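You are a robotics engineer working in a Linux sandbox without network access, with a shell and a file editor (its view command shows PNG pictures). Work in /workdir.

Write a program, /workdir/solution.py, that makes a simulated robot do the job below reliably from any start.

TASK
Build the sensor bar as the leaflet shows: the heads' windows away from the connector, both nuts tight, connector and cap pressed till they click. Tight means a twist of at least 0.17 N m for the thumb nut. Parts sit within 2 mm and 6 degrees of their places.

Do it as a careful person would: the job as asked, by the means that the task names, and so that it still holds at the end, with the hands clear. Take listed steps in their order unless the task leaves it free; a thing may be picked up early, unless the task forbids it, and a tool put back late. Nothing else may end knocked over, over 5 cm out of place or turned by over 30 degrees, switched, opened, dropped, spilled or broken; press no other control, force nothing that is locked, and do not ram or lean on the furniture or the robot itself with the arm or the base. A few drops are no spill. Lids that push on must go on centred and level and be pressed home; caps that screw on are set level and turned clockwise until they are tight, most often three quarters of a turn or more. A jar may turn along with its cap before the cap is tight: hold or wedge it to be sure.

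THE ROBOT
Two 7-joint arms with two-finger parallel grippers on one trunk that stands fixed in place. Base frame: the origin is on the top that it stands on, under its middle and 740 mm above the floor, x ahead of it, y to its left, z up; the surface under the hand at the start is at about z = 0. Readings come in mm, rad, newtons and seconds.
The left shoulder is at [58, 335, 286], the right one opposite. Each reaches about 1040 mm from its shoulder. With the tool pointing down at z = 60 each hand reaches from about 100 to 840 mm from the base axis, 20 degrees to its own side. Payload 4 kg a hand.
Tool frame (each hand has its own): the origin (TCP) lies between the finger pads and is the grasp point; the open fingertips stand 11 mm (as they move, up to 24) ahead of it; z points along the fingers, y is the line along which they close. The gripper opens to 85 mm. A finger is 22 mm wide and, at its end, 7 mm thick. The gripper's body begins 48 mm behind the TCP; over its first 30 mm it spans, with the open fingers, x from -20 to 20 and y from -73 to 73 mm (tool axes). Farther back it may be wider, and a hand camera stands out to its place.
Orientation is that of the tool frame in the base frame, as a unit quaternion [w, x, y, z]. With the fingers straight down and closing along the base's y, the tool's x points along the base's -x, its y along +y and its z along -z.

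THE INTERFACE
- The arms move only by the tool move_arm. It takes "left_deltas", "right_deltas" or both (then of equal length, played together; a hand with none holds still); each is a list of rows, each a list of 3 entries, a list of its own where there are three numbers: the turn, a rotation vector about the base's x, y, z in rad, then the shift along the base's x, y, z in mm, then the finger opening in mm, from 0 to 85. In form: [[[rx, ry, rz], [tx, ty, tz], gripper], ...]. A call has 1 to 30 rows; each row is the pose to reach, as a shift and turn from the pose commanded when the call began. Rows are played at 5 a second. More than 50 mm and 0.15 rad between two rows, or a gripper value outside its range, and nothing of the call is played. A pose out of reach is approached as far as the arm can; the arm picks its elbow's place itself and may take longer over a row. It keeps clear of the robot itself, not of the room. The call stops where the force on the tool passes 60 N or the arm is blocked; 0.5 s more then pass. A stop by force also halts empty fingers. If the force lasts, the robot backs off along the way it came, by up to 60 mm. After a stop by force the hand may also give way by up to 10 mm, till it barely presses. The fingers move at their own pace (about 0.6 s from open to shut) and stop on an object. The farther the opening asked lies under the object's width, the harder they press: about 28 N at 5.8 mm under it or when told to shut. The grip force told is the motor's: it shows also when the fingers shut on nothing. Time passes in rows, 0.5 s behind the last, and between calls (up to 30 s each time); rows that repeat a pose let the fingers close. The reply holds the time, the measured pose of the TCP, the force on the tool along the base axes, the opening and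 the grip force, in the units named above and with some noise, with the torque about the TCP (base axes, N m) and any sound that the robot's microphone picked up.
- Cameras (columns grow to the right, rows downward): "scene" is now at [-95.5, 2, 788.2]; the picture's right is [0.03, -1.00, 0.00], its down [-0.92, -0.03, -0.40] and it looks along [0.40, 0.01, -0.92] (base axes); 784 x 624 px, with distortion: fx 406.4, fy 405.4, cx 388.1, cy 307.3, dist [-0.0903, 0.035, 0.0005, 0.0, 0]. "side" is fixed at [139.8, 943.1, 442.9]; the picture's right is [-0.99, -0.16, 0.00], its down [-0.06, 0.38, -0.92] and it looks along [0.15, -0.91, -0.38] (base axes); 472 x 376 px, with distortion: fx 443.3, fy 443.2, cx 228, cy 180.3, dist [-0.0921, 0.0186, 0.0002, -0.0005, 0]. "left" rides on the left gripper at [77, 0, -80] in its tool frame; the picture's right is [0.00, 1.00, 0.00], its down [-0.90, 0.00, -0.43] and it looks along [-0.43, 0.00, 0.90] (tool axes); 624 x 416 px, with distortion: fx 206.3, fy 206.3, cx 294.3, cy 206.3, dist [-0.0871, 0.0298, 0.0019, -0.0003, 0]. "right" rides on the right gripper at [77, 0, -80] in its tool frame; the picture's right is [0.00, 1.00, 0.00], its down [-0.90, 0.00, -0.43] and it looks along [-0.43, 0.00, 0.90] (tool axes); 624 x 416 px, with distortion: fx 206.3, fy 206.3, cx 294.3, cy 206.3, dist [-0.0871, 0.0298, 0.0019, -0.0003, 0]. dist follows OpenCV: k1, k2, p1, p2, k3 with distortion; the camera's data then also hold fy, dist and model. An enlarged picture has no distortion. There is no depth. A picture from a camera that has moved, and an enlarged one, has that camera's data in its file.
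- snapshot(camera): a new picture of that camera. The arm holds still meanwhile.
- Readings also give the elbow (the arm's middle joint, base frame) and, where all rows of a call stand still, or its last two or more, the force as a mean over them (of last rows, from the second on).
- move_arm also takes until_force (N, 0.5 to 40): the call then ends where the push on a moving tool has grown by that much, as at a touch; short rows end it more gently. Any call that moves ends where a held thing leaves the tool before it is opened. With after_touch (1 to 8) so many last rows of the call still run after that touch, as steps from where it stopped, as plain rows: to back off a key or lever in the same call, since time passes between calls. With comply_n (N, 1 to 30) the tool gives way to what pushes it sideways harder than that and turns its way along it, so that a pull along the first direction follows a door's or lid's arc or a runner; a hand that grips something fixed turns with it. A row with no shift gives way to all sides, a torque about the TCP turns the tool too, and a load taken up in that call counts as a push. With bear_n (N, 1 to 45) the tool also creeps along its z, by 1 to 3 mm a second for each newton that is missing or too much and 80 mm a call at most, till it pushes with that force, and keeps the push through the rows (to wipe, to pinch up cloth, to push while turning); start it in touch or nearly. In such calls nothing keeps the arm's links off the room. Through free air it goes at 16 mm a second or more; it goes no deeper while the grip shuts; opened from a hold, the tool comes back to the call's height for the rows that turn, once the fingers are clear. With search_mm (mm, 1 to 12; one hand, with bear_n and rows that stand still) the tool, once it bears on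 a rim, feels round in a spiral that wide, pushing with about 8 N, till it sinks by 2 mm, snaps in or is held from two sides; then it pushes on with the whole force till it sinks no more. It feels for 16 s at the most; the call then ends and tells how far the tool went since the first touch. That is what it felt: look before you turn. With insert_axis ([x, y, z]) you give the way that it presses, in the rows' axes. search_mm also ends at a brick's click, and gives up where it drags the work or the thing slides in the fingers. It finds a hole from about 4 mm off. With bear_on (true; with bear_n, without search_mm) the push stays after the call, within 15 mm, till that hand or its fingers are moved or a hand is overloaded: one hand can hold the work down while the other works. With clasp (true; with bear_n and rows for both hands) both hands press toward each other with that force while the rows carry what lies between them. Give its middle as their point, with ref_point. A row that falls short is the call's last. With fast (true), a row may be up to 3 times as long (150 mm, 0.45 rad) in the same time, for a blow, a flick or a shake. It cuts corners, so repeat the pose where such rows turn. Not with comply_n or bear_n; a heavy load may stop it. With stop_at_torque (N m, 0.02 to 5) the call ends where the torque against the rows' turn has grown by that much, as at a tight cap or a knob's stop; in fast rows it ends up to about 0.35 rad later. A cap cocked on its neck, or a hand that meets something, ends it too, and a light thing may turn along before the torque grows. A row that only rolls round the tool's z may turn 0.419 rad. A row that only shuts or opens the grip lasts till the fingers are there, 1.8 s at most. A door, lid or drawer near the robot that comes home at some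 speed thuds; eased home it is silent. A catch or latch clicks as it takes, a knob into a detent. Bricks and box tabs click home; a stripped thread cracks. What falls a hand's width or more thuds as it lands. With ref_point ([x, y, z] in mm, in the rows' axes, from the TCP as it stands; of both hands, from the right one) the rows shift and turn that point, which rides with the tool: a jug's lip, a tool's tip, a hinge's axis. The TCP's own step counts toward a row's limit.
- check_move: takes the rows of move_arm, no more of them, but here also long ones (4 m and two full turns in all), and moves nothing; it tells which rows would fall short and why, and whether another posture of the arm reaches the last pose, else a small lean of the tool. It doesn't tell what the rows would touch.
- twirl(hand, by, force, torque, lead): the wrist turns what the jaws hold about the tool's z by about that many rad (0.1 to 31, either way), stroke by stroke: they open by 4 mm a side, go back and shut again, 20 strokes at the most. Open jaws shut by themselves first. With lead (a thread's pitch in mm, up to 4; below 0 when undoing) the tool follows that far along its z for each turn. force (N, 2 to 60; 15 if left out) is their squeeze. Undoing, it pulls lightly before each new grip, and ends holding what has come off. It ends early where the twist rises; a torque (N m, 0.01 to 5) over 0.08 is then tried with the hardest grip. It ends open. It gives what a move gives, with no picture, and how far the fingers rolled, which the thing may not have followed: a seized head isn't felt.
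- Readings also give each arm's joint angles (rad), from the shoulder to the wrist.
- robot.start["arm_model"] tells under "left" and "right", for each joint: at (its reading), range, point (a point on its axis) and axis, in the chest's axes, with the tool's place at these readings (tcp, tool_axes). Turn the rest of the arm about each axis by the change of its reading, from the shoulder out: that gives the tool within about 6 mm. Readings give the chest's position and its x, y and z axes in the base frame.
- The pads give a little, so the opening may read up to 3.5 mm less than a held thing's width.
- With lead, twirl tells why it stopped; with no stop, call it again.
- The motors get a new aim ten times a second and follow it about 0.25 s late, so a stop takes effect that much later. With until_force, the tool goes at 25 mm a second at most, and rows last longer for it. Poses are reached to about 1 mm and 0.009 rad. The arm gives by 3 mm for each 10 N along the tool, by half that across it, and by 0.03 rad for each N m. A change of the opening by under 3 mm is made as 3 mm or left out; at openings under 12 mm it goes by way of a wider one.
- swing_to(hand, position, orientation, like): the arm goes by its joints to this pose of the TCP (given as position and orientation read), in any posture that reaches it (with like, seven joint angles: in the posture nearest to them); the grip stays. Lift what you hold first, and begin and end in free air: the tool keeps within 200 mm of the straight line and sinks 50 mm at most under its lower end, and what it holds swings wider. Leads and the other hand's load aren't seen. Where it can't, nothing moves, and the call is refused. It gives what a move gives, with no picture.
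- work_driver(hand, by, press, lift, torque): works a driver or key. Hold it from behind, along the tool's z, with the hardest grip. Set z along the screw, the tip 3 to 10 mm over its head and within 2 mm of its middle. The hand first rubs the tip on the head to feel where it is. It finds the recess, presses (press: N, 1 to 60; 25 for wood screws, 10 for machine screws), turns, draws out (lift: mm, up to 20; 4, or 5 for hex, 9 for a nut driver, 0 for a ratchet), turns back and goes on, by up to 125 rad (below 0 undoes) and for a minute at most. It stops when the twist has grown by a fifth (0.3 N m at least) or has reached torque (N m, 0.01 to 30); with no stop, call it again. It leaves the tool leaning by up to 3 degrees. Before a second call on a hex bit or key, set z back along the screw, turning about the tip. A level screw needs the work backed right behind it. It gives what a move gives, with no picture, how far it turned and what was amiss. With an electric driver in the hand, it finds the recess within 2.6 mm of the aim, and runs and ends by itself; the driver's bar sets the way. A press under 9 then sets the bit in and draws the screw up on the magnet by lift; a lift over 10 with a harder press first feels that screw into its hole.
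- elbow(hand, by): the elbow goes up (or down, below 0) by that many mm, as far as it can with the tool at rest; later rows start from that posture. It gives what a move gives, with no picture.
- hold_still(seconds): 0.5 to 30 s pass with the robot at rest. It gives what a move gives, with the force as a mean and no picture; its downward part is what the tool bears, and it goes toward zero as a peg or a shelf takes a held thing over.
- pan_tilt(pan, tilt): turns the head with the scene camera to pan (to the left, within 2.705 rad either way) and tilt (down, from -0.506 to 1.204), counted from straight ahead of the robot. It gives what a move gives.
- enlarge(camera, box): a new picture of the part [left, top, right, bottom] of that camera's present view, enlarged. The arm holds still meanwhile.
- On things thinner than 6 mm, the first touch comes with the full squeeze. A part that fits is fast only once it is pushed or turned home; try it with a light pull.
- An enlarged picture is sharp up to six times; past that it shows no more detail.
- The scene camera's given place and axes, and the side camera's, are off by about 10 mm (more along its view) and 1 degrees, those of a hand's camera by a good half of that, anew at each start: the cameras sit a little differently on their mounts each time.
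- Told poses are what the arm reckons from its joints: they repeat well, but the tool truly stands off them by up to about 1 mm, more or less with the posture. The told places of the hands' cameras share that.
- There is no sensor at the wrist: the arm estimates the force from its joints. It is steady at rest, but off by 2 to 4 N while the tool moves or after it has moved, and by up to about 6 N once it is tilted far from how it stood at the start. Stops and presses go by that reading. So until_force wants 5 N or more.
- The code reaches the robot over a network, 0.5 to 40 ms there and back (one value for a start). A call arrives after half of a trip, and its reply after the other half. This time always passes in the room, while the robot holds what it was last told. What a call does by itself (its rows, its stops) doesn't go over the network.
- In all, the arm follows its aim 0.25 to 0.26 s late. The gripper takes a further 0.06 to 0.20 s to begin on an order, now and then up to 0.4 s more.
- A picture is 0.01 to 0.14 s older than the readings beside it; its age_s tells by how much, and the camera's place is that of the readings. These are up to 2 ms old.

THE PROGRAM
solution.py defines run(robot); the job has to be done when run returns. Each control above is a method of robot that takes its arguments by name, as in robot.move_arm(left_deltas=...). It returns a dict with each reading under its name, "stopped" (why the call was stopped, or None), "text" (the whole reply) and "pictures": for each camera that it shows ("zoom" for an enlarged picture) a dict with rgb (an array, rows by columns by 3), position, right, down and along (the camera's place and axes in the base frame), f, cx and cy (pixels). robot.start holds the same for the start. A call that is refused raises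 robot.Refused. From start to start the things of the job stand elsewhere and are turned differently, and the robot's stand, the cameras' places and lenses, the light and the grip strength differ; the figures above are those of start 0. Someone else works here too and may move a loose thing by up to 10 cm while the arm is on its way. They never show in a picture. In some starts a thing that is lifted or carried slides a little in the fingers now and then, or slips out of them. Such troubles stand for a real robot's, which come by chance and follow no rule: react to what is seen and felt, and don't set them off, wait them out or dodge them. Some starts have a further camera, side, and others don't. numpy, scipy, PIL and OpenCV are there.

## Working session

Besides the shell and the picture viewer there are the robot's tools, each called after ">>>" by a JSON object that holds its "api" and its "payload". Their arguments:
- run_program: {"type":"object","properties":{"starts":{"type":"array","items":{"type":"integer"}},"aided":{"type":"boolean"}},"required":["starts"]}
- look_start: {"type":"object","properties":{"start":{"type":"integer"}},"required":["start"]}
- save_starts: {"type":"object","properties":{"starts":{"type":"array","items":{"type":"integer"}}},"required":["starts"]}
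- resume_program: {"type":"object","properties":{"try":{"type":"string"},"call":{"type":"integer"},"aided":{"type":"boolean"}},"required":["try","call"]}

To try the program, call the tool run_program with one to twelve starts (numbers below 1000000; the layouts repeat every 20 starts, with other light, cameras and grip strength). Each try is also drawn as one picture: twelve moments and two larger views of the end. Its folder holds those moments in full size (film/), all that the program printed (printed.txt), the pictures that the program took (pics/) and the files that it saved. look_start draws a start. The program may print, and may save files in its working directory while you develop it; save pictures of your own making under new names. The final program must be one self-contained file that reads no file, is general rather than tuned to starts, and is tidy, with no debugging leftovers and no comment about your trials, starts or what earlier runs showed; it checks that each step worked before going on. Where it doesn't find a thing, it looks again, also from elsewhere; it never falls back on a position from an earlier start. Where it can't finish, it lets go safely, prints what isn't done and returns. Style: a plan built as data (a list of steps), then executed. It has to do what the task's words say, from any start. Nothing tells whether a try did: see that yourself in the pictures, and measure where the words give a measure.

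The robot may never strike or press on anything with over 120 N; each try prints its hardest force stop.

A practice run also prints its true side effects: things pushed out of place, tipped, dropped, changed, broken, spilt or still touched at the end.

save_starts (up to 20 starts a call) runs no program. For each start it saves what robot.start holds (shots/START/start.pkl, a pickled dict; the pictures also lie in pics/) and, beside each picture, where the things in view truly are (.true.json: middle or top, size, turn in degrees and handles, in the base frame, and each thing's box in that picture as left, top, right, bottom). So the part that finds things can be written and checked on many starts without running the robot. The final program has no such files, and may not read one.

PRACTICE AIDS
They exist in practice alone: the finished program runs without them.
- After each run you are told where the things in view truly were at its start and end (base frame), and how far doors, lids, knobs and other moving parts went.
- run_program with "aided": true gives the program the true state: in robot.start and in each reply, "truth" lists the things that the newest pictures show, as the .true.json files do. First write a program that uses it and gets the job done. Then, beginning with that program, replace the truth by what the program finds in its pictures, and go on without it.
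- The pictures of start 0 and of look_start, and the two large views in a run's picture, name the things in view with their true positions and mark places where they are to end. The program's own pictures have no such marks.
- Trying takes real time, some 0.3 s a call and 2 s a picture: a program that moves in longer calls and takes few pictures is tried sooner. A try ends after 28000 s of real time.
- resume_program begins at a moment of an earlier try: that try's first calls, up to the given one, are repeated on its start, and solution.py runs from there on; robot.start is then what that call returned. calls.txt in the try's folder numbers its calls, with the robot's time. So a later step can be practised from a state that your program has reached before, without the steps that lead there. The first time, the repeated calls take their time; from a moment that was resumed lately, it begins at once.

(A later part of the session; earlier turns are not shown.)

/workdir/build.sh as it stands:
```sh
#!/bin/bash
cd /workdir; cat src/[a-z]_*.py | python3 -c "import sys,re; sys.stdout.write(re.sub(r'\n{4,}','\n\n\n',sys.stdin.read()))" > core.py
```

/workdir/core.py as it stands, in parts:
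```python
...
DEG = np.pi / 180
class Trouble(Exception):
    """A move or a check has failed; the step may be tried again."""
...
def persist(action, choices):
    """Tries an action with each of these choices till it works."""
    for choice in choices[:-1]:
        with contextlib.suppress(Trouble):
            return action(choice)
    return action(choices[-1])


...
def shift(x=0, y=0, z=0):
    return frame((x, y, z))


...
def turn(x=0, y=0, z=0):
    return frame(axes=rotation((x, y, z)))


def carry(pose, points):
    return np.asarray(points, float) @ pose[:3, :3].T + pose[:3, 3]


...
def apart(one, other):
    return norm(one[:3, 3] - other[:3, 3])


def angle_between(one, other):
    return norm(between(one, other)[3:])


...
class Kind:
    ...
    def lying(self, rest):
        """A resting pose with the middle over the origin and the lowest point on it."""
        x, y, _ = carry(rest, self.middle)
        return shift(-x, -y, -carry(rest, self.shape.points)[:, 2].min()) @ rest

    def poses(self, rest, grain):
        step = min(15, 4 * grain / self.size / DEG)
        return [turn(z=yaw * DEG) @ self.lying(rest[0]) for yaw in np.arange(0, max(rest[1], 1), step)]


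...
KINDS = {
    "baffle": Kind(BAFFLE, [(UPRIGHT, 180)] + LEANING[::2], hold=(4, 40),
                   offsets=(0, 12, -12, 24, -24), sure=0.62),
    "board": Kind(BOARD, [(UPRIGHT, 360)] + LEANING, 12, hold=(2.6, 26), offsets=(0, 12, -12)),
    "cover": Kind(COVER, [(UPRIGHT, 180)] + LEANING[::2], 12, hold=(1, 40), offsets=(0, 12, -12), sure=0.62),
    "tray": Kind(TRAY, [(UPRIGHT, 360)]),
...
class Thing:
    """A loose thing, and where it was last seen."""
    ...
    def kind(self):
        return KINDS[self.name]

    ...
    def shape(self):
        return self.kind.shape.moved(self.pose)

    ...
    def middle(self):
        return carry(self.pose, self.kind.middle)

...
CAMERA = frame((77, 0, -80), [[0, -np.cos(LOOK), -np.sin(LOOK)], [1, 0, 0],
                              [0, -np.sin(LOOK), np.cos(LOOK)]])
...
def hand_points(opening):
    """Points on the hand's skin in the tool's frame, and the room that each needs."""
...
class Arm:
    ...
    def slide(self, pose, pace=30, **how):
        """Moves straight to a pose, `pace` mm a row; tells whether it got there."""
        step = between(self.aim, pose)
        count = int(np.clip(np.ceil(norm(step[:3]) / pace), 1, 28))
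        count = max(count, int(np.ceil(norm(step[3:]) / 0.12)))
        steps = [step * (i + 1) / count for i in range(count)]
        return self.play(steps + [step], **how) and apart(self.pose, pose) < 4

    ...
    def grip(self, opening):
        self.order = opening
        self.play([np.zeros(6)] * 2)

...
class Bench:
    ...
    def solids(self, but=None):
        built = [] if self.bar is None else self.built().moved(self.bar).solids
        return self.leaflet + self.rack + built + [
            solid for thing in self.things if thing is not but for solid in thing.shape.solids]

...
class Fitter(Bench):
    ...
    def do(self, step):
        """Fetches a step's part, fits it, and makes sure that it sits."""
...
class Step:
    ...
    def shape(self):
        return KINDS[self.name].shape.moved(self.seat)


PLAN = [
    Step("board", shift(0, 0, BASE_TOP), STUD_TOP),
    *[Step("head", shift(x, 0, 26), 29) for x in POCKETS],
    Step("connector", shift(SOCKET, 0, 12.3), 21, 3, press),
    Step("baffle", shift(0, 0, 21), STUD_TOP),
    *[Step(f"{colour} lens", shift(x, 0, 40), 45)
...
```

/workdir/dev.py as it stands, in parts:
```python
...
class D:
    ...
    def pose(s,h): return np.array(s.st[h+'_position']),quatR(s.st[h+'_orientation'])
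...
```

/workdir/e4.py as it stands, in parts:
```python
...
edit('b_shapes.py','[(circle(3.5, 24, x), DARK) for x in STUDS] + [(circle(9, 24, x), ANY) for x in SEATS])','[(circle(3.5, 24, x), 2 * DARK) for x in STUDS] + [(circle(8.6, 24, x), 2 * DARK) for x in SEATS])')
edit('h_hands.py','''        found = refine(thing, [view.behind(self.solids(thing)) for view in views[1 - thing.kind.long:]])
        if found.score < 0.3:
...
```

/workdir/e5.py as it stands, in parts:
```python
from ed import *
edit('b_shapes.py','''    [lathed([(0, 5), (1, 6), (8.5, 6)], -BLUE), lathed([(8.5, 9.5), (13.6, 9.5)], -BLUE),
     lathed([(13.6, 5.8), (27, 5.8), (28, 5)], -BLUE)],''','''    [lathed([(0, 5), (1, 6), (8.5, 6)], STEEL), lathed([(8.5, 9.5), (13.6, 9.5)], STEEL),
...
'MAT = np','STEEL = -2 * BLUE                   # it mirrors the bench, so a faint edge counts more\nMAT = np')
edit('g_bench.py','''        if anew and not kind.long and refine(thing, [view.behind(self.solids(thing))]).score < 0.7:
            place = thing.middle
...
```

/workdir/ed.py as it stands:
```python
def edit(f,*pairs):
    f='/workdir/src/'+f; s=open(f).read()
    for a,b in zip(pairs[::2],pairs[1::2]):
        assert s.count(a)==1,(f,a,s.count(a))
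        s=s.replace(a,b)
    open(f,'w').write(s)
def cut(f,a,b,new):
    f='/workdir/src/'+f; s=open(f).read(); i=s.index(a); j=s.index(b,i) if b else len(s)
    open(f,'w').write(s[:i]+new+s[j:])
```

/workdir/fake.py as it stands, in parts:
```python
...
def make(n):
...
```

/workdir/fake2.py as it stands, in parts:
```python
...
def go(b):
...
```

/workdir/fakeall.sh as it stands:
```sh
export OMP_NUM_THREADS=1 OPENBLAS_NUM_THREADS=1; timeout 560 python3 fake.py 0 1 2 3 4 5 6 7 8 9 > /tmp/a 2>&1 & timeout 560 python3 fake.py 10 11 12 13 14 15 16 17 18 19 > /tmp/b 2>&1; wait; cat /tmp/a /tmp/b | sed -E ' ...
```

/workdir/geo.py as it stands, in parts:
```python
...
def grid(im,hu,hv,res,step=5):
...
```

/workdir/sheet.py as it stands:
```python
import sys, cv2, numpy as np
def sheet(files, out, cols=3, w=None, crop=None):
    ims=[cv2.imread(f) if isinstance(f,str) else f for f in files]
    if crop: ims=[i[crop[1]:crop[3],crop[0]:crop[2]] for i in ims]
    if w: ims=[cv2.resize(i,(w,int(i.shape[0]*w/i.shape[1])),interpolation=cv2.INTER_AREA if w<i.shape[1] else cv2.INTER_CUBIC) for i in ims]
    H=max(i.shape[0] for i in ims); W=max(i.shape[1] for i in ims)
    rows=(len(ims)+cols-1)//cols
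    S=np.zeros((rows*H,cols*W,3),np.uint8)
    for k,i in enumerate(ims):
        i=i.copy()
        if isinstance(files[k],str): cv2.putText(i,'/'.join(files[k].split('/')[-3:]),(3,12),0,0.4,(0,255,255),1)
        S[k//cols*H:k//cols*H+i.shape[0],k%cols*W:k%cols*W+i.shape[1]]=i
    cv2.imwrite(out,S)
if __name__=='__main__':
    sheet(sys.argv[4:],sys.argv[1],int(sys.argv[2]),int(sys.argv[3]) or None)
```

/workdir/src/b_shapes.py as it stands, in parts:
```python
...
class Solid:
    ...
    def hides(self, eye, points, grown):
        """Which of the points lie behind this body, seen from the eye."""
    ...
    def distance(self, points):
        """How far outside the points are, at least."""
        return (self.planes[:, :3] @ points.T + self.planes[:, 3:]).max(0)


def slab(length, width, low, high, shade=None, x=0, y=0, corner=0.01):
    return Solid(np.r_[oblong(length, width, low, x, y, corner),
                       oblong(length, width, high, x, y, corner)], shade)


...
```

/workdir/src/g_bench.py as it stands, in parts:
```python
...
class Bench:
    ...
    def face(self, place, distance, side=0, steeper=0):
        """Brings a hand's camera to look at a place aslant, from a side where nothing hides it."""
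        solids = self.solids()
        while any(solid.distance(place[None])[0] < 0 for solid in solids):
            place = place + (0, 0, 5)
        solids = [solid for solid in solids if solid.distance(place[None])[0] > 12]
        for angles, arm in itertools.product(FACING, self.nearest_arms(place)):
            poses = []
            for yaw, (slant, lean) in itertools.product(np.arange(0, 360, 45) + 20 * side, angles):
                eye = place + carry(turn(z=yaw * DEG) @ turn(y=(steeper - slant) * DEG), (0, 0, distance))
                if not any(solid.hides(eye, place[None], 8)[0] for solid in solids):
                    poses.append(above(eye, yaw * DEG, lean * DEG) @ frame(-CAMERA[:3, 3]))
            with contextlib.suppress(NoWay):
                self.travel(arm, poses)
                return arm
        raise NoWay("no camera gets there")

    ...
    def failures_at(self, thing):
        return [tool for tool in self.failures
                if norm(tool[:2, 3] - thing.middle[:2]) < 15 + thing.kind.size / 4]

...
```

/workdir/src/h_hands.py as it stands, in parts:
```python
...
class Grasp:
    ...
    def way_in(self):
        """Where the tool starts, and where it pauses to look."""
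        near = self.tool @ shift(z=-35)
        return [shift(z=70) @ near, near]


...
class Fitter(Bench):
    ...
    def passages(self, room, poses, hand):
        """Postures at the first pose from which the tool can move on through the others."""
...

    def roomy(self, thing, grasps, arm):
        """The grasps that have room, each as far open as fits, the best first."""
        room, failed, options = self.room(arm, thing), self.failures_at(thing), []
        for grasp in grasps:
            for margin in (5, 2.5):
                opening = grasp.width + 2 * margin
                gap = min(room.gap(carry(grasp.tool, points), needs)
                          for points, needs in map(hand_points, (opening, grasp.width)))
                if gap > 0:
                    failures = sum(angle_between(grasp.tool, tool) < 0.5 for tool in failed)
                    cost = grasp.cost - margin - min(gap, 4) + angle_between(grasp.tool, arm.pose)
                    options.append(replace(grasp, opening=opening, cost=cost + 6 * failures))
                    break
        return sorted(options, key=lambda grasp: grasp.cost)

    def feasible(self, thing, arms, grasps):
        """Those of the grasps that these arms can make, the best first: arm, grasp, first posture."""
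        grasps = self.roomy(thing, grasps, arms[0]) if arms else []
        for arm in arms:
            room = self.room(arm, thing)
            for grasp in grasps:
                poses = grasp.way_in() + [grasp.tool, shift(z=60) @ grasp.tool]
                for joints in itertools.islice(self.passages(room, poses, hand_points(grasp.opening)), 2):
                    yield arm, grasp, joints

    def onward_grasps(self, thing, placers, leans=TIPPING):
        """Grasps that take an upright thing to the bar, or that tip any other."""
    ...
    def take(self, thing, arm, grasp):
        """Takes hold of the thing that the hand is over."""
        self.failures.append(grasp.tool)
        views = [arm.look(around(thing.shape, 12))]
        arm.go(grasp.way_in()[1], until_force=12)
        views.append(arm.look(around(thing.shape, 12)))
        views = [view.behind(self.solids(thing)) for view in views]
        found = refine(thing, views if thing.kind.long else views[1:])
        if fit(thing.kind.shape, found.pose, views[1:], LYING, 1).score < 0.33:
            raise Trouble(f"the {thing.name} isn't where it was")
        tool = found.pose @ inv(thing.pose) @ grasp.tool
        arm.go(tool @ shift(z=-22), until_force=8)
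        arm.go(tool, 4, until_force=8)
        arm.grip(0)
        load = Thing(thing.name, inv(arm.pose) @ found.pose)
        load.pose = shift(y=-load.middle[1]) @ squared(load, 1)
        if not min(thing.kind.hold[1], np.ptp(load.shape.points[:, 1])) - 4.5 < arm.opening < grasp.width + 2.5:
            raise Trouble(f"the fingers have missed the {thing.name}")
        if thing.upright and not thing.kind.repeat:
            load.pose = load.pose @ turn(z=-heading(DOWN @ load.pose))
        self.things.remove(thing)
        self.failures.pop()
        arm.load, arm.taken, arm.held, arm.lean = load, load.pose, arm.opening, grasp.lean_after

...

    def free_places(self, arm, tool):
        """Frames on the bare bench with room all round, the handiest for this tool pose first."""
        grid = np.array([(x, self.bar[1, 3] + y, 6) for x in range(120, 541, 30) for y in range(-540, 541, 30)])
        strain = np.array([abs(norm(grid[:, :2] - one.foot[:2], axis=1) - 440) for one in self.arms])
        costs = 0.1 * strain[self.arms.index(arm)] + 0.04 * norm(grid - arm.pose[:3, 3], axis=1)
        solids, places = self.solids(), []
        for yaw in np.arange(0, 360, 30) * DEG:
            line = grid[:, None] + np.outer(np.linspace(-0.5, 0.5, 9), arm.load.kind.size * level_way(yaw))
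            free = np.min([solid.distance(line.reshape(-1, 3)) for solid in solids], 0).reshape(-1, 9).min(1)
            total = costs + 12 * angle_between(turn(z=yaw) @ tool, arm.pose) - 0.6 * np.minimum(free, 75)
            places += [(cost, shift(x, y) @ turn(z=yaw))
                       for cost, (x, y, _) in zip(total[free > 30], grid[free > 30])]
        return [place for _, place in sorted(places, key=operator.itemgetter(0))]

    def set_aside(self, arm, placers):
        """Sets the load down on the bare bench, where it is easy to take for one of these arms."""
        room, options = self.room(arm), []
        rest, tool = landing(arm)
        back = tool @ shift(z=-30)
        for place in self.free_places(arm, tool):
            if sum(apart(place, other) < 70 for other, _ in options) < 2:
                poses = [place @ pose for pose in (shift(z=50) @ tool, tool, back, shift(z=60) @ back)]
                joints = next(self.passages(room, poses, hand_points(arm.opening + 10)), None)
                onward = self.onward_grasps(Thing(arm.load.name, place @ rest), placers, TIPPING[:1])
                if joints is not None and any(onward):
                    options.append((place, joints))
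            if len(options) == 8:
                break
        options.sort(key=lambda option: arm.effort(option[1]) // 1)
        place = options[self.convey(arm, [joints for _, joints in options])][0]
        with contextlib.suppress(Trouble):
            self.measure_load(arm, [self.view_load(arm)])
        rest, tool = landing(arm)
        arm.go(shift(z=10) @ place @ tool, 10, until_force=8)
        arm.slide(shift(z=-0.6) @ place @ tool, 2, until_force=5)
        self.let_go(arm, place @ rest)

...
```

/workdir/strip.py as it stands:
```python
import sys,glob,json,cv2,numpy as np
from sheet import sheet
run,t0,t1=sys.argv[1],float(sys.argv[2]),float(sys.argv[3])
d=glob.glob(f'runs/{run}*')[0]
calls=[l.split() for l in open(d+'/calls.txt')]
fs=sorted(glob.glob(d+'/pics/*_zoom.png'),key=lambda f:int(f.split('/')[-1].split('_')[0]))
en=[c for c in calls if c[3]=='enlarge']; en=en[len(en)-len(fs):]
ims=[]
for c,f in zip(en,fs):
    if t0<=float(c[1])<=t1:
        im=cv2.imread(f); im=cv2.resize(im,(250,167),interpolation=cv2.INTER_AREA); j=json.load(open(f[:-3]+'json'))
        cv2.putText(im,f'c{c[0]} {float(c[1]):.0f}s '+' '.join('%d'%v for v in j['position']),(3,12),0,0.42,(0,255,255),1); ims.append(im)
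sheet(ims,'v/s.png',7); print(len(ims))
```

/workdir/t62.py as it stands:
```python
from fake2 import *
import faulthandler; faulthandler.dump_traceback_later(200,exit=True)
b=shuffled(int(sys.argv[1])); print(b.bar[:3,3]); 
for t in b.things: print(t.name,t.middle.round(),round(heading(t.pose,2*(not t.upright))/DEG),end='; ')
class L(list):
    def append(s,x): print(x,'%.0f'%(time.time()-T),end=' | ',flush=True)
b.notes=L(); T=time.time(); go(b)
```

```bash
cd /workdir; export OMP_NUM_THREADS=1 OPENBLAS_NUM_THREADS=1; python3 - <<'E'
from ed import *
edit('b_shapes.py','''def slab(length''','''def in_sight(eye, place, solids, margin):
    """Whether the line of sight keeps this far from the solids, but for those that are close by the place."""
    return not any(solid.distance(place[None])[0] > 1.5 * margin and solid.hides(eye, place[None], margin)[0]
                   for solid in solids)


def slab(length''')
edit('g_bench.py','''        solids = [solid for solid in solids if solid.distance(place[None])[0] > 12]
''','','''                if not any(solid.hides(eye, place[None], 8)[0] for solid in solids):
''','''                if in_sight(eye, place, solids, 8):
''')
cut('h_hands.py','    def roomy(','    def feasible(','''    def roomy(self, thing, grasps, arm):
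        """The grasps that have room and haven't failed twice, each as far open as fits, the best first."""
        room, failed, options = self.room(arm, thing), self.failures_at(thing), []
        for grasp in grasps:
            failures = sum(angle_between(grasp.tool, tool) < 0.5 for tool in failed)
            for margin in (5, 2.5) if failures < 2 else ():
                opening = grasp.width + 2 * margin
                gap = min(room.gap(carry(grasp.tool, points), needs)
                          for points, needs in map(hand_points, (opening, grasp.width)))
                if gap > 0:
                    cost = grasp.cost - margin - min(gap, 4) + angle_between(grasp.tool, arm.pose)
                    options.append(replace(grasp, opening=opening, cost=cost + 6 * failures))
                    break
        return sorted(options, key=lambda grasp: grasp.cost)

''')
edit('h_hands.py','''        """Those of the grasps that these arms can make, the best first: arm, grasp, first posture."""
''','''        """The grasps that these arms can make with the thing in sight, the best first: arm, grasp, posture."""
''','''                poses = grasp.way_in() + [grasp.tool, shift(z=60) @ grasp.tool]
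                for joints in itertools.islice(self.passages(room, poses, hand_points(grasp.opening)), 2):
                    yield arm, grasp, joints
''','''                poses = grasp.way_in() + [grasp.tool, shift(z=60) @ grasp.tool]
                if in_sight((poses[1] @ CAMERA)[:3, 3], thing.middle, room.solids, 1):
                    for joints in itertools.islice(self.passages(room, poses, hand_points(grasp.opening)), 2):
                        yield arm, grasp, joints
''','''        arm.go(tool, 4, until_force=8)
        arm.grip(0)
''','''        if not arm.slide(tool, 4, until_force=8):
            if apart(arm.pose, tool) > 2:
                raise Trouble(f"the fingers have met something on their way to the {thing.name}")
            arm.go(arm.pose @ shift(z=-1.5))
        arm.grip(0)
''','''    def free_places(self, arm, tool):
        """Frames on the bare bench with room all round, the handiest for this tool pose first."""
''','''    def free_places(self, arm, tool, takers):
        """Frames on the bare bench with room all round: the handiest for this tool pose and the takers first."""
''','''        strain = np.array([abs(norm(grid[:, :2] - one.foot[:2], axis=1) - 440) for one in self.arms])
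        costs = 0.1 * strain[self.arms.index(arm)] + 0.04 * norm(grid - arm.pose[:3, 3], axis=1)
''','''        strain = {one: abs(norm(grid[:, :2] - one.foot[:2], axis=1) - 440) for one in self.arms}
        awkward = np.all([strain[one] > 170 for one in takers], 0)
        costs = 0.1 * strain[arm] + 0.04 * norm(grid - arm.pose[:3, 3], axis=1) + 60 * awkward
''','''        for place in self.free_places(arm, tool):
''','''        for place in self.free_places(arm, tool, placers if rest[2, 2] > 0.7 else self.arms):
''')
E
./build.sh; (for i in 31 44; do timeout 270 python3 t62.py $i 2>&1 | tail -n +2 | cut -c400-1500; echo; done > /tmp/a & for i in 8 33; do timeout 270 python3 t62.py $i 2>&1 | tail -n +2 | cut -c400-1500; echo; done > /tmp/b; wait); cat /tmp/a /tmp/b
```

```text
   7.] 46; cap [169. 307.   7.] -150; connector [ 488. -117.   10.] -29; boar:l0 0 | head:l0 1 | head:l0 2 | head:l0 3 | head:l0 3 | conn:r0 6 | conn:r55 12 | conn:r0 15 | baff:l0 16 | red :r0 27 | red :l0 31 | gree:l0 34 | yell:l0 34 | purp:l0 36 | purp:l55 43 | purp:l0 47 | cove:l15 48 | cove:l0 50 | nut:l0 52 | HIGH91 52 | nut:l0 52 | cap:r15 65 | cap:r0 114 | 

.] 98; cap [465. -58.   7.] 105; connector [ 463. -133.   10.] 172; boar:l15 1 | HIGH88 3 | boar:l0 3 | head:l0 4 | head:l0 4 | head:l0 5 | head:l0 5 | conn:r50 6 | conn:r0 10 | baff:l0 11 | red :r0 12 | red :l0 16 | gree:l0 17 | yell:l0 18 | purp:l0 19 | purp:l55 29 | purp:l0 32 | cove:l15 33 | cove:l0 35 | nut:l0 37 | HIGH91 39 | nut:l0 39 | cap:l0 40 | 

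  7.] 164; nut [ 491. -485.    7.] -45; cap [ 484. -118.    7.] -68; connector [ 477. -183.   10.] -20; boar:l0 1 | head:l0 1 | head:r30 5 | head:r0 8 | head:r15 10 | head:r0 13 | head:r0 14 | conn:r0 16 | conn:r50 26 | conn:r0 32 | HIGH89 32 | baff:l0 33 | red :r0 34 | gree:l0 37 | yell:r30 43 | yell:r0 47 | purp:l15 53 | purp:l0 56 | cove:r0 57 | nut:r0 58 | HIGH86 58 | nut:r0 59 | HIGH91 59 | cap:r0 60 | 

123; nut [220.  23.   7.] 14; cap [ 181. -377.    7.] -132; connector [ 313. -215.    9.] 179; boar:r0 1 | head:r0 2 | head:l0 4 | head:r30 8 | head:r0 10 | head:r15 12 | head:r0 15 | conn:r0 18 | conn:r55 23 | HIGH207 29 | conn:r0 29 | baff:l0 30 | red :r0 31 | gree:l0 32 | yell:l55 33 | yell:l0 38 | purp:l0 39 | cove:r0 40 | nut:r0 40 | nut:r0 41 | cap:l15 44 | cap:l0 55 | 
```

```bash
cd /workdir; export OMP_NUM_THREADS=1 OPENBLAS_NUM_THREADS=1; bash fakeall.sh | cut -c1-150 | tail -24; cat > t63.py <<'E'
from fake2 import *
b=make(1); b.done=PLAN[:7]; names=[s.name for s in b.done]; b.things=[t for t in b.things if t.name not in names]
t=next(t for t in b.things if t.name=='red lens'); t.pose=shift(394,45)@turn(z=193*DEG)@t.kind.lying(turn(y=np.pi/2))
b.do(PLAN[7]); print(b.notes)
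E
python3 t63.py
```

```text
0 25s 365 boar:l15 HIGH88 head:l15 conn:r55 HIGH94 HIGH89 nut:r0 nut:r0 cap:r0
1 28s 383 head:l15 head:l30 conn:l35 cove:l15 nut:l0 nut:l0 cap:r0
2 29s 377 conn:r55 HIGH89 cove:l15 nut:r0 nut:r0 cap:l0
3 22s 372 conn:l35 HIGH89 gree:l15 nut:r0 nut:r0 cap:r0
4 23s 396 boar:l15 HIGH88 conn:l35 HIGH89 cove:l15 nut:r0 nut:l0 nut:l0 cap:l0
5 17s 370 head:r15 conn:r50 nut:r0 nut:r0 cap:r0
6 13s 357 conn:r55 nut:l0 nut:l0 cap:r0
7 27s 421 head:r15 conn:r35 red :r30 nut:r15 nut:r0 nut:l15 HIGH92 nut:r0 cap:r0
8 37s 409 head:r30 HIGH85 head:r15 conn:l35 yell:r15 nut:l0 nut:r0 cap:r0
9 16s 367 conn:r50 HIGH87 cove:l15 nut:l0 nut:l0 cap:r0
10 41s 381 conn:l55 HIGH89 HIGH128 nut:r0 nut:r0 cap:l0
11 34s 398 conn:l55 cove:l15 nut:l15 nut:l0 nut:l0 cap:l0
12 23s 375 HIGH85 conn:r55 HIGH87 cove:l30 HIGH111 nut:r0 HIGH96 nut:r0 cap:r0
13 36s 418 head:r30 head:r15 conn:r55 purp:r15 nut:r0 nut:r0 cap:r0
14 26s 396 head:r30 head:r15 conn:r55 yell:r15 nut:r0 nut:r0 cap:r0
15 26s 407 boar:l15 HIGH91 conn:l35 HIGH89 gree:l55 cove:l30 HIGH111 nut:r0 nut:r0 cap:r0
16 47s 414 head:r15 conn:r15 conn:r55 purp:r15 nut:r0 HIGH86 nut:r0 cap:r15 cap:r0
17 31s 363 conn:l35 HIGH97 yell:l15 nut:l0 nut:r0 cap:r0
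18 37s 399 head:r30 conn:l55 HIGH87 cove:r30 HIGH111 nut:r0 nut:r0 cap:r0
19 28s 389 head:l30 conn:r55 red :r15 nut:r0 nut:r15 nut:r0 cap:r0
['red :l0', 'red :r55', 'red :r0']
```

```bash
cd /workdir; export OMP_NUM_THREADS=1 OPENBLAS_NUM_THREADS=1; cat > fake3.py <<'E'
from fake2 import *
def dropped(seed):
    R=np.random.default_rng(seed); b=make(seed%20); i=R.choice([k for k,s in enumerate(PLAN) if not KINDS[s.name].long]); step=PLAN[i]
    b.done=PLAN[:i]
    for s in b.done: b.things.remove(next(t for t in b.things if t.name==s.name))
    t=next(t for t in b.things if t.name==step.name); b.things.remove(t); k=t.kind; S=b.solids(); goal=(b.bar@step.seat)[:2,3]
    while 1:
        p=t.middle[:2]+(goal-t.middle[:2])*R.uniform(0,1)**0.6+R.normal(0,30,2); rest=k.rests[R.integers(len(k.rests))][0]
        under=[s.top for s in S if s.broad and s.distance(np.array([[*p,s.top-0.1]]))[0]<0]; level=max(under+[0])
        u=Thing(t.name,shift(*p,level)@turn(z=R.uniform(-3.14,3.14))@k.lying(rest)); P=u.shape.points+(0,0,0.3)
        if level<60 and min(s.distance(P).min() for s in S)>0.1 and min(norm(p-f)for f in((60,330),(60,-330),(20,0)))>70: break
    b.things.insert(0,u); return b,step,u
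if __name__=='__main__':
  for n in range(int(sys.argv[1]),int(sys.argv[2])):
    T=time.time(); b,step,u=dropped(n); info=f'{u.name} bar {carry(inv(b.bar),u.middle).round()} base {u.middle[:2].round()} level {u.level:.0f} axis {(inv(b.bar)@u.pose)[:3,2].round(1)}'; ok=False
    for k in range(3):
        try: b.do(step); ok=True; break
        except Trouble as e:
            b.notes.append(f'({e})')
            try: persist(b.recover,(True,True,False))
            except Trouble as e: b.notes.append(f'(recover: {e})')
    print(n,'OK' if ok else 'BAD','%.0fs'%(time.time()-T),info,' '.join(b.notes),flush=True)
E
mkdir -p snap/f3; cp core.py fake*.py data.py snap/f3/; (cd snap/f3; export PYTHONPATH=/workdir; nohup python3 fake3.py 0 250 > /tmp/fa 2>&1 & nohup python3 fake3.py 250 500 > /tmp/fb 2>&1 &) ; sleep 45; cat /tmp/fa /tmp/fb; cp core.py solution.py; cp core.py v/solution_049.py
```

```text
Traceback (most recent call last):
  File "/workdir/snap/f3/fake3.py", line 1, in <module>
    from fake2 import *
  File "/workdir/snap/f3/fake2.py", line 1, in <module>
    from fake import *
  File "/workdir/snap/f3/fake.py", line 2, in <module>
    import core,sys,traceback
  File "/workdir/snap/f3/core.py", line 16, in <module>
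    import cv2
ModuleNotFoundError: No module named 'cv2'
Traceback (most recent call last):
  File "/workdir/snap/f3/fake3.py", line 1, in <module>
    from fake2 import *
  File "/workdir/snap/f3/fake2.py", line 1, in <module>
    from fake import *
  File "/workdir/snap/f3/fake.py", line 2, in <module>
    import core,sys,traceback
  File "/workdir/snap/f3/core.py", line 16, in <module>
    import cv2
ModuleNotFoundError: No module named 'cv2'
```

>>> {"api": "run_program", "payload": {"starts": [701,707,804,808,810,813,814,815]}}

```text
start 701: the program ran to its end; ended at 1489 s after 714 calls; force stops 0; side effects: none; picture: runs/049_start701/film.png
truly, at the start (base frame, mm): circuit board middle [317.0, 358.0, 17.0], turned -110.0 degrees; light baffle middle [507.0, 415.0, 12.0], turned -166.0 degrees; cover plate middle [243.0, 389.0, 16.0], turned -110.0 degrees; sensor head middle [180.0, -170.0, 24.0], turned -98.0 degrees; red lens middle [397.0, -53.0, 8.0], turned -117.0 degrees; sensor head middle [173.0, -219.0, 24.0], turned -98.0 degrees; green lens middle [169.0, -77.0, 8.0], turned 89.0 degrees; sensor head middle [165.0, -269.0, 24.0], turned -98.0 degrees; yellow lens middle [469.0, -350.0, 8.0], turned -18.0 degrees; sensor head middle [158.0, -318.0, 24.0], turned -98.0 degrees; purple lens middle [328.0, -436.0, 8.0], turned -130.0 degrees; thumb nut middle [213.0, 92.0, 7.0], turned -139.0 degrees; thumb nut middle [435.0, 57.0, 7.0], turned 10.0 degrees; round connector middle [415.0, -1.0, 10.0], turned -125.0 degrees; connector cap middle [447.0, -240.0, 7.0], turned -8.0 degrees; leaflet middle [598.0, -63.0, 133.0], turned -98.0 degrees
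truly, at the end (base frame, mm): circuit board middle [315.0, 50.0, 24.0], turned -90.0 degrees; light baffle middle [315.0, 65.0, 33.0], turned 90.0 degrees; cover plate middle [315.0, 65.0, 49.0], turned -90.0 degrees; sensor head middle [315.0, 7.0, 31.0], turned -90.0 degrees; red lens middle [315.0, 119.0, 48.0], turned 136.0 degrees; sensor head middle [315.0, 79.0, 31.0], turned -90.0 degrees; green lens middle [315.0, 83.0, 48.0], turned 115.0 degrees; sensor head middle [315.0, 115.0, 31.0], turned -90.0 degrees; yellow lens middle [315.0, 47.0, 48.0], turned -37.0 degrees; sensor head middle [315.0, 43.0, 31.0], turned -90.0 degrees; purple lens middle [315.0, 11.0, 48.0], turned -58.0 degrees; thumb nut middle [315.0, 147.0, 60.0], turned -136.0 degrees; thumb nut middle [315.0, -17.0, 60.0], turned 64.0 degrees; round connector middle [315.0, -45.0, 26.0], turned -80.0 degrees; connector cap middle [315.0, -45.0, 37.0], turned -54.0 degrees
Trouble with the head: the head has slipped out of the fingers.
Trouble with the head: the head isn't where it was.
Trouble with the connector: the connector has slipped out of the fingers.
The sensor bar is built.

start 707: the program ran to its end; ended at 1599 s after 756 calls; force stops 0; side effects: none; picture: runs/049_start707/film.png
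truly, at the start (base frame, mm): circuit board middle [241.0, 78.0, 17.0], turned -64.0 degrees; light baffle middle [434.0, 130.0, 12.0], turned -41.0 degrees; cover plate middle [167.0, 48.0, 16.0], turned -64.0 degrees; sensor head middle [247.0, -441.0, 24.0], turned -90.0 degrees; red lens middle [176.0, -424.0, 8.0], turned -127.0 degrees; sensor head middle [247.0, -491.0, 24.0], turned -90.0 degrees; green lens middle [420.0, -203.0, 8.0], turned 100.0 degrees; sensor head middle [247.0, -541.0, 24.0], turned -90.0 degrees; yellow lens middle [438.0, -455.0, 8.0], turned -112.0 degrees; sensor head middle [246.0, -591.0, 24.0], turned -90.0 degrees; purple lens middle [232.0, -726.0, 8.0], turned 21.0 degrees; thumb nut middle [170.0, -477.0, 7.0], turned -135.0 degrees; thumb nut middle [161.0, -309.0, 7.0], turned -115.0 degrees; round connector middle [523.0, -533.0, 10.0], turned -70.0 degrees; connector cap middle [466.0, -573.0, 7.0], turned 90.0 degrees; small parts rack middle [307.0, -516.0, 10.0], turned -90.0 degrees
truly, at the end (base frame, mm): circuit board middle [315.0, -250.0, 24.0], turned -90.0 degrees; light baffle middle [315.0, -235.0, 33.0], turned -90.0 degrees; cover plate middle [315.0, -235.0, 49.0], turned -90.0 degrees; sensor head middle [315.0, -293.0, 31.0], turned -90.0 degrees; red lens middle [316.0, -181.0, 48.0], turned 39.0 degrees; sensor head middle [316.0, -185.0, 31.0], turned -90.0 degrees; green lens middle [316.0, -217.0, 48.0], turned 35.0 degrees; sensor head middle [315.0, -257.0, 31.0], turned -90.0 degrees; yellow lens middle [315.0, -253.0, 48.0], turned 90.0 degrees; sensor head middle [316.0, -221.0, 31.0], turned -90.0 degrees; purple lens middle [315.0, -289.0, 48.0], turned 119.0 degrees; thumb nut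 middle [315.0, -153.0, 60.0], turned -38.0 degrees; thumb nut middle [315.0, -317.0, 60.0], turned -82.0 degrees; round connector middle [316.0, -345.0, 26.0], turned -15.0 degrees; connector cap middle [316.0, -345.0, 37.0], turned 176.0 degrees
Trouble with the board: the board isn't where it was.
Trouble with the green lens: the fingers have missed the green lens.
Trouble with the purple lens: the purple lens has slipped out of the fingers.
Trouble with the nut: the nut has slipped out of the fingers.
The sensor bar is built.

start 804: the program ran to its end; ended at 1495 s after 780 calls; force stops 0; side effects: none; picture: runs/049_start804/film.png
truly, at the start (base frame, mm): circuit board middle [214.0, 480.0, 17.0], turned -102.0 degrees; light baffle middle [470.0, 552.0, 12.0], turned -148.0 degrees; cover plate middle [137.0, 502.0, 16.0], turned -102.0 degrees; sensor head middle [251.0, 57.0, 24.0], turned -93.0 degrees; red lens middle [474.0, -15.0, 8.0], turned -35.0 degrees; sensor head middle [249.0, 7.0, 24.0], turned -93.0 degrees; green lens middle [239.0, -224.0, 8.0], turned -74.0 degrees; sensor head middle [247.0, -43.0, 24.0], turned -93.0 degrees; yellow lens middle [462.0, 31.0, 8.0], turned 115.0 degrees; sensor head middle [245.0, -93.0, 24.0], turned -93.0 degrees; purple lens middle [383.0, -230.0, 8.0], turned -142.0 degrees; thumb nut middle [192.0, 258.0, 7.0], turned -125.0 degrees; thumb nut middle [368.0, 208.0, 7.0], turned -58.0 degrees; round connector middle [462.0, 179.0, 10.0], turned -147.0 degrees; connector cap middle [161.0, -147.0, 7.0], turned -162.0 degrees; small parts rack middle [308.0, -21.0, 10.0], turned -93.0 degrees
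truly, at the end (base frame, mm): circuit board middle [315.0, 249.0, 24.0], turned -90.0 degrees; light baffle middle [315.0, 264.0, 33.0], turned -90.0 degrees; cover plate middle [137.0, 502.0, 16.0], turned -102.0 degrees; sensor head middle [315.0, 242.0, 31.0], turned -90.0 degrees; red lens middle [315.0, 318.0, 48.0], turned -123.0 degrees; sensor head middle [315.0, 278.0, 31.0], turned -90.0 degrees; green lens middle [316.0, 282.0, 48.0], turned -75.0 degrees; sensor head middle [315.0, 207.0, 31.0], turned -90.0 degrees; yellow lens middle [315.0, 246.0, 48.0], turned -80.0 degrees; sensor head middle [315.0, 314.0, 31.0], turned -90.0 degrees; purple lens middle [315.0, 210.0, 48.0], turned 172.0 degrees; thumb nut middle [192.0, 258.0, 7.0], turned -125.0 degrees; thumb nut middle [368.0, 208.0, 7.0], turned -58.0 degrees; round connector middle [315.0, 154.0, 26.0], turned 145.0 degrees; connector cap middle [161.0, -147.0, 7.0], turned -162.0 degrees; plate rest middle [176.0, 493.0, 6.0], turned -102.0 degrees
Trouble with the cover: the yellow lens isn't seen in its place.
Trouble with the yellow lens: the fingers have missed the yellow lens.
Trouble with the yellow lens: the fingers have missed the yellow lens.
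Trouble with the yellow lens: the fingers have missed the yellow lens.
Trouble with the yellow lens: the fingers have missed the yellow lens.
Trouble with the yellow lens: the fingers have missed the yellow lens.
Trouble with the yellow lens: the fingers have missed the yellow lens.
Trouble with the yellow lens: the fingers have missed the yellow lens.
Giving up: the yellow lens has failed 8 times.
Not fitted: yellow lens, cover, nut, nut, cap.

start 808: the program ran to its end; ended at 3860 s after 1281 calls; force stops 0; side effects: none; picture: runs/049_start808/film.png
truly, at the start (base frame, mm): circuit board middle [294.0, 276.0, 17.0], turned -111.0 degrees; light baffle middle [463.0, 169.0, 12.0], turned 154.0 degrees; cover plate middle [220.0, 309.0, 16.0], turned -111.0 degrees; sensor head middle [250.0, -314.0, 24.0], turned -88.0 degrees; red lens middle [222.0, -232.0, 8.0], turned -137.0 degrees; sensor head middle [252.0, -364.0, 24.0], turned -88.0 degrees; green lens middle [462.0, -136.0, 8.0], turned 31.0 degrees; sensor head middle [254.0, -414.0, 24.0], turned -88.0 degrees; yellow lens middle [185.0, -471.0, 8.0], turned 24.0 degrees; sensor head middle [256.0, -464.0, 24.0], turned -88.0 degrees; purple lens middle [389.0, -182.0, 8.0], turned -67.0 degrees; thumb nut middle [167.0, -47.0, 7.0], turned 38.0 degrees; thumb nut middle [436.0, -476.0, 7.0], turned 84.0 degrees; round connector middle [188.0, -147.0, 10.0], turned 167.0 degrees; connector cap middle [442.0, -356.0, 7.0], turned 75.0 degrees; leaflet middle [622.0, -149.0, 133.0], turned -99.0 degrees
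truly, at the end (base frame, mm): circuit board middle [315.0, -51.0, 24.0], turned -90.0 degrees; light baffle middle [315.0, -36.0, 33.0], turned 90.0 degrees; cover plate middle [315.0, -36.0, 49.0], turned 90.0 degrees; sensor head middle [315.0, -58.0, 31.0], turned -90.0 degrees; red lens middle [316.0, 18.0, 48.0], turned -101.0 degrees; sensor head middle [315.0, -94.0, 31.0], turned -90.0 degrees; green lens middle [315.0, -18.0, 48.0], turned 27.0 degrees; sensor head middle [316.0, 14.0, 31.0], turned -90.0 degrees; yellow lens middle [315.0, -54.0, 48.0], turned -30.0 degrees; sensor head middle [315.0, -22.0, 31.0], turned -90.0 degrees; purple lens middle [315.0, -90.0, 48.0], turned -23.0 degrees; thumb nut middle [315.0, 47.0, 60.0], turned 149.0 degrees; thumb nut middle [315.0, -117.0, 60.0], turned 13.0 degrees; round connector middle [315.0, -145.0, 26.0], turned 90.0 degrees; connector cap middle [315.0, -145.0, 37.0], turned 171.0 degrees
Trouble with the head: the fingers have missed the head.
Trouble with the head: the fingers have missed the head.
Trouble with the head: the fingers have missed the head.
Trouble with the head: the fingers have missed the head.
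Trouble with the head: the head isn't where it was.
Trouble with the head: the fingers have missed the head.
Trouble with the head: the head isn't where it was.
Trouble with the red lens: the red lens has slipped out of the fingers.
The sensor bar is built.

start 810: the program ran to its end; ended at 1622 s after 661 calls; force stops 0; side effects: none; picture: runs/049_start810/film.png
truly, at the start (base frame, mm): circuit board middle [358.0, 359.0, 17.0], turned -63.0 degrees; light baffle middle [553.0, 392.0, 12.0], turned 94.0 degrees; cover plate middle [284.0, 327.0, 16.0], turned -63.0 degrees; sensor head middle [259.0, -187.0, 24.0], turned -89.0 degrees; red lens middle [319.0, -429.0, 8.0], turned 54.0 degrees; sensor head middle [260.0, -237.0, 24.0], turned -89.0 degrees; green lens middle [449.0, -328.0, 8.0], turned 150.0 degrees; sensor head middle [261.0, -287.0, 24.0], turned -89.0 degrees; yellow lens middle [446.0, -190.0, 8.0], turned -46.0 degrees; sensor head middle [261.0, -337.0, 24.0], turned -89.0 degrees; purple lens middle [431.0, -64.0, 8.0], turned 162.0 degrees; thumb nut middle [207.0, -41.0, 7.0], turned 89.0 degrees; thumb nut middle [203.0, -117.0, 7.0], turned 53.0 degrees; round connector middle [365.0, -73.0, 10.0], turned -94.0 degrees; connector cap middle [171.0, -184.0, 7.0], turned -93.0 degrees; leaflet middle [626.0, 52.0, 133.0], turned -84.0 degrees
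truly, at the end (base frame, mm): circuit board middle [315.0, 50.0, 24.0], turned -90.0 degrees; light baffle middle [315.0, 65.0, 33.0], turned -90.0 degrees; cover plate middle [315.0, 65.0, 49.0], turned -90.0 degrees; sensor head middle [315.0, 7.0, 31.0], turned -90.0 degrees; red lens middle [315.0, 119.0, 48.0], turned -99.0 degrees; sensor head middle [315.0, 43.0, 31.0], turned -90.0 degrees; green lens middle [315.0, 83.0, 48.0], turned -146.0 degrees; sensor head middle [315.0, 79.0, 31.0], turned -90.0 degrees; yellow lens middle [315.0, 47.0, 48.0], turned 159.0 degrees; sensor head middle [315.0, 115.0, 31.0], turned -90.0 degrees; purple lens middle [315.0, 11.0, 48.0], turned -178.0 degrees; thumb nut middle [315.0, 147.0, 60.0], turned 91.0 degrees; thumb nut middle [315.0, -17.0, 60.0], turned -37.0 degrees; round connector middle [315.0, -45.0, 26.0], turned 130.0 degrees; connector cap middle [315.0, -45.0, 37.0], turned -150.0 degrees
Trouble with the red lens: the red lens isn't where it was.
The sensor bar is built.

start 813: the program ran to its end; ended at 1521 s after 720 calls; force stops 0; side effects: none; picture: runs/049_start813/film.png
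truly, at the start (base frame, mm): circuit board middle [259.0, 274.0, 17.0], turned -58.0 degrees; light baffle middle [462.0, 255.0, 12.0], turned 85.0 degrees; cover plate middle [189.0, 236.0, 16.0], turned -58.0 degrees; sensor head middle [303.0, -277.0, 24.0], turned -103.0 degrees; red lens middle [483.0, -421.0, 8.0], turned 78.0 degrees; sensor head middle [292.0, -326.0, 24.0], turned -103.0 degrees; green lens middle [168.0, -248.0, 8.0], turned 83.0 degrees; sensor head middle [281.0, -375.0, 24.0], turned -103.0 degrees; yellow lens middle [353.0, -518.0, 8.0], turned -76.0 degrees; sensor head middle [270.0, -424.0, 24.0], turned -103.0 degrees; purple lens middle [191.0, -487.0, 8.0], turned -70.0 degrees; thumb nut middle [420.0, 32.0, 7.0], turned 39.0 degrees; thumb nut middle [448.0, -188.0, 7.0], turned -116.0 degrees; round connector middle [489.0, -541.0, 10.0], turned -179.0 degrees; connector cap middle [271.0, -531.0, 7.0], turned 40.0 degrees; leaflet middle [612.0, -98.0, 133.0], turned -94.0 degrees
truly, at the end (base frame, mm): circuit board middle [315.0, -50.0, 24.0], turned -90.0 degrees; light baffle middle [315.0, -35.0, 33.0], turned 90.0 degrees; cover plate middle [315.0, -35.0, 49.0], turned -90.0 degrees; sensor head middle [315.0, 15.0, 31.0], turned -90.0 degrees; red lens middle [315.0, 19.0, 48.0], turned -98.0 degrees; sensor head middle [315.0, -93.0, 31.0], turned -90.0 degrees; green lens middle [315.0, -17.0, 48.0], turned -177.0 degrees; sensor head middle [315.0, -57.0, 31.0], turned -90.0 degrees; yellow lens middle [315.0, -53.0, 48.0], turned -77.0 degrees; sensor head middle [315.0, -21.0, 31.0], turned -90.0 degrees; purple lens middle [314.0, -89.0, 48.0], turned -136.0 degrees; thumb nut middle [315.0, 47.0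, 60.0], turned -166.0 degrees; thumb nut middle [315.0, -117.0, 60.0], turned -105.0 degrees; round connector middle [315.0, -145.0, 26.0], turned -125.0 degrees; connector cap middle [315.0, -145.0, 37.0], turned 174.0 degrees
Trouble with the head: the head has slipped out of the fingers.
Trouble with the connector: the connector has slipped out of the fingers.
The sensor bar is built.

start 814: the program ran to its end; ended at 1624 s after 724 calls; force stops 0; side effects: none; picture: runs/049_start814/film.png
truly, at the start (base frame, mm): circuit board middle [209.0, 182.0, 17.0], turned -81.0 degrees; light baffle middle [390.0, 253.0, 12.0], turned 56.0 degrees; cover plate middle [130.0, 173.0, 16.0], turned -81.0 degrees; sensor head middle [269.0, -257.0, 24.0], turned -90.0 degrees; red lens middle [207.0, -220.0, 8.0], turned 178.0 degrees; sensor head middle [270.0, -307.0, 24.0], turned -90.0 degrees; green lens middle [417.0, 35.0, 8.0], turned 39.0 degrees; sensor head middle [270.0, -357.0, 24.0], turned -90.0 degrees; yellow lens middle [176.0, -486.0, 8.0], turned 169.0 degrees; sensor head middle [270.0, -407.0, 24.0], turned -90.0 degrees; purple lens middle [448.0, -445.0, 8.0], turned -167.0 degrees; thumb nut middle [195.0, -22.0, 7.0], turned -109.0 degrees; thumb nut middle [403.0, -99.0, 7.0], turned -9.0 degrees; round connector middle [466.0, -345.0, 10.0], turned -67.0 degrees; connector cap middle [433.0, -486.0, 7.0], turned 172.0 degrees; leaflet middle [629.0, -79.0, 133.0], turned -81.0 degrees
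truly, at the end (base frame, mm): circuit board middle [315.0, -50.0, 24.0], turned -90.0 degrees; light baffle middle [315.0, -35.0, 33.0], turned 90.0 degrees; cover plate middle [315.0, -35.0, 49.0], turned -90.0 degrees; sensor head middle [315.0, -21.0, 31.0], turned -90.0 degrees; red lens middle [315.0, 18.0, 48.0], turned 119.0 degrees; sensor head middle [315.0, -93.0, 31.0], turned -90.0 degrees; green lens middle [315.0, -17.0, 48.0], turned 27.0 degrees; sensor head middle [315.0, -57.0, 31.0], turned -90.0 degrees; yellow lens middle [315.0, -54.0, 48.0], turned 167.0 degrees; sensor head middle [315.0, 15.0, 31.0], turned -90.0 degrees; purple lens middle [315.0, -89.0, 48.0], turned -101.0 degrees; thumb nut middle [315.0, 47.0, 60.0], turned 30.0 degrees; thumb nut middle [315.0, -117.0, 60.0], turned -6.0 degrees; round connector middle [315.0, -145.0, 26.0], turned -44.0 degrees; connector cap middle [315.0, -145.0, 37.0], turned 99.0 degrees
Trouble with the head: the head has slipped out of the fingers.
Trouble with the baffle: the baffle isn't where it was.
The sensor bar is built.

start 815: the program ran to its end; ended at 2357 s after 990 calls; force stops 0; side effects: sb green on the floor; picture: runs/049_start815/film.png
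truly, at the start (base frame, mm): circuit board middle [252.0, 395.0, 17.0], turned -102.0 degrees; light baffle middle [473.0, 485.0, 12.0], turned -174.0 degrees; cover plate middle [174.0, 417.0, 16.0], turned -102.0 degrees; sensor head middle [215.0, -102.0, 24.0], turned -83.0 degrees; red lens middle [160.0, -24.0, 8.0], turned -161.0 degrees; sensor head middle [221.0, -152.0, 24.0], turned -83.0 degrees; green lens middle [369.0, 34.0, 8.0], turned 80.0 degrees; sensor head middle [227.0, -201.0, 24.0], turned -83.0 degrees; yellow lens middle [452.0, -275.0, 8.0], turned -112.0 degrees; sensor head middle [232.0, -251.0, 24.0], turned -83.0 degrees; purple lens middle [228.0, 117.0, 8.0], turned 123.0 degrees; thumb nut middle [372.0, -330.0, 7.0], turned 124.0 degrees; thumb nut middle [252.0, 24.0, 7.0], turned -22.0 degrees; round connector middle [265.0, -353.0, 10.0], turned 124.0 degrees; connector cap middle [441.0, -42.0, 7.0], turned 175.0 degrees; small parts rack middle [283.0, -169.0, 10.0], turned -83.0 degrees
truly, at the end (base frame, mm): circuit board middle [315.0, 150.0, 24.0], turned -90.0 degrees; light baffle middle [315.0, 165.0, 33.0], turned 90.0 degrees; cover plate middle [174.0, 417.0, 16.0], turned -102.0 degrees; sensor head middle [315.0, 107.0, 31.0], turned -90.0 degrees; red lens middle [315.0, 219.0, 48.0], turned -118.0 degrees; sensor head middle [315.0, 143.0, 31.0], turned -90.0 degrees; green lens middle [80.0, -1929.0, -732.0], turned 74.0 degrees; sensor head middle [315.0, 179.0, 31.0], turned -90.0 degrees; yellow lens middle [452.0, -275.0, 8.0], turned -112.0 degrees; sensor head middle [315.0, 215.0, 31.0], turned -90.0 degrees; purple lens middle [228.0, 117.0, 8.0], turned 123.0 degrees; thumb nut middle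 [372.0, -330.0, 7.0], turned 124.0 degrees; thumb nut middle [252.0, 24.0, 7.0], turned -22.0 degrees; round connector middle [315.0, 55.0, 26.0], turned 89.0 degrees; connector cap middle [441.0, -42.0, 7.0], turned 175.0 degrees
Trouble with the green lens: the fingers have met something on their way to the green lens.
Trouble with the green lens: the green lens has slipped out of the fingers.
Trouble with the green lens: no hand can get at the green lens.
Trouble with the green lens: no hand can get at the green lens.
Trouble with the green lens: no hand can get at the green lens.
Trouble with the green lens: the green lens isn't where it was.
Trouble with the green lens: no hand can get at the green lens.
Trouble with the green lens: no hand can get at the green lens.
Giving up: the green lens has failed 8 times.
Not fitted: green lens, yellow lens, purple lens, cover, nut, nut, cap.
```

```bash
cd /workdir; export OMP_NUM_THREADS=1 OPENBLAS_NUM_THREADS=1; (cd snap/f3; export PYTHONPATH=$PYTHONPATH:/workdir; nohup python3 fake3.py 0 300 > /tmp/fa 2>&1 &) ; tail -1 runs/049_start804/calls.txt; python3 strip.py 049_start804 1000 1190
```

```text
780 1494.8 s swing_to
27
```

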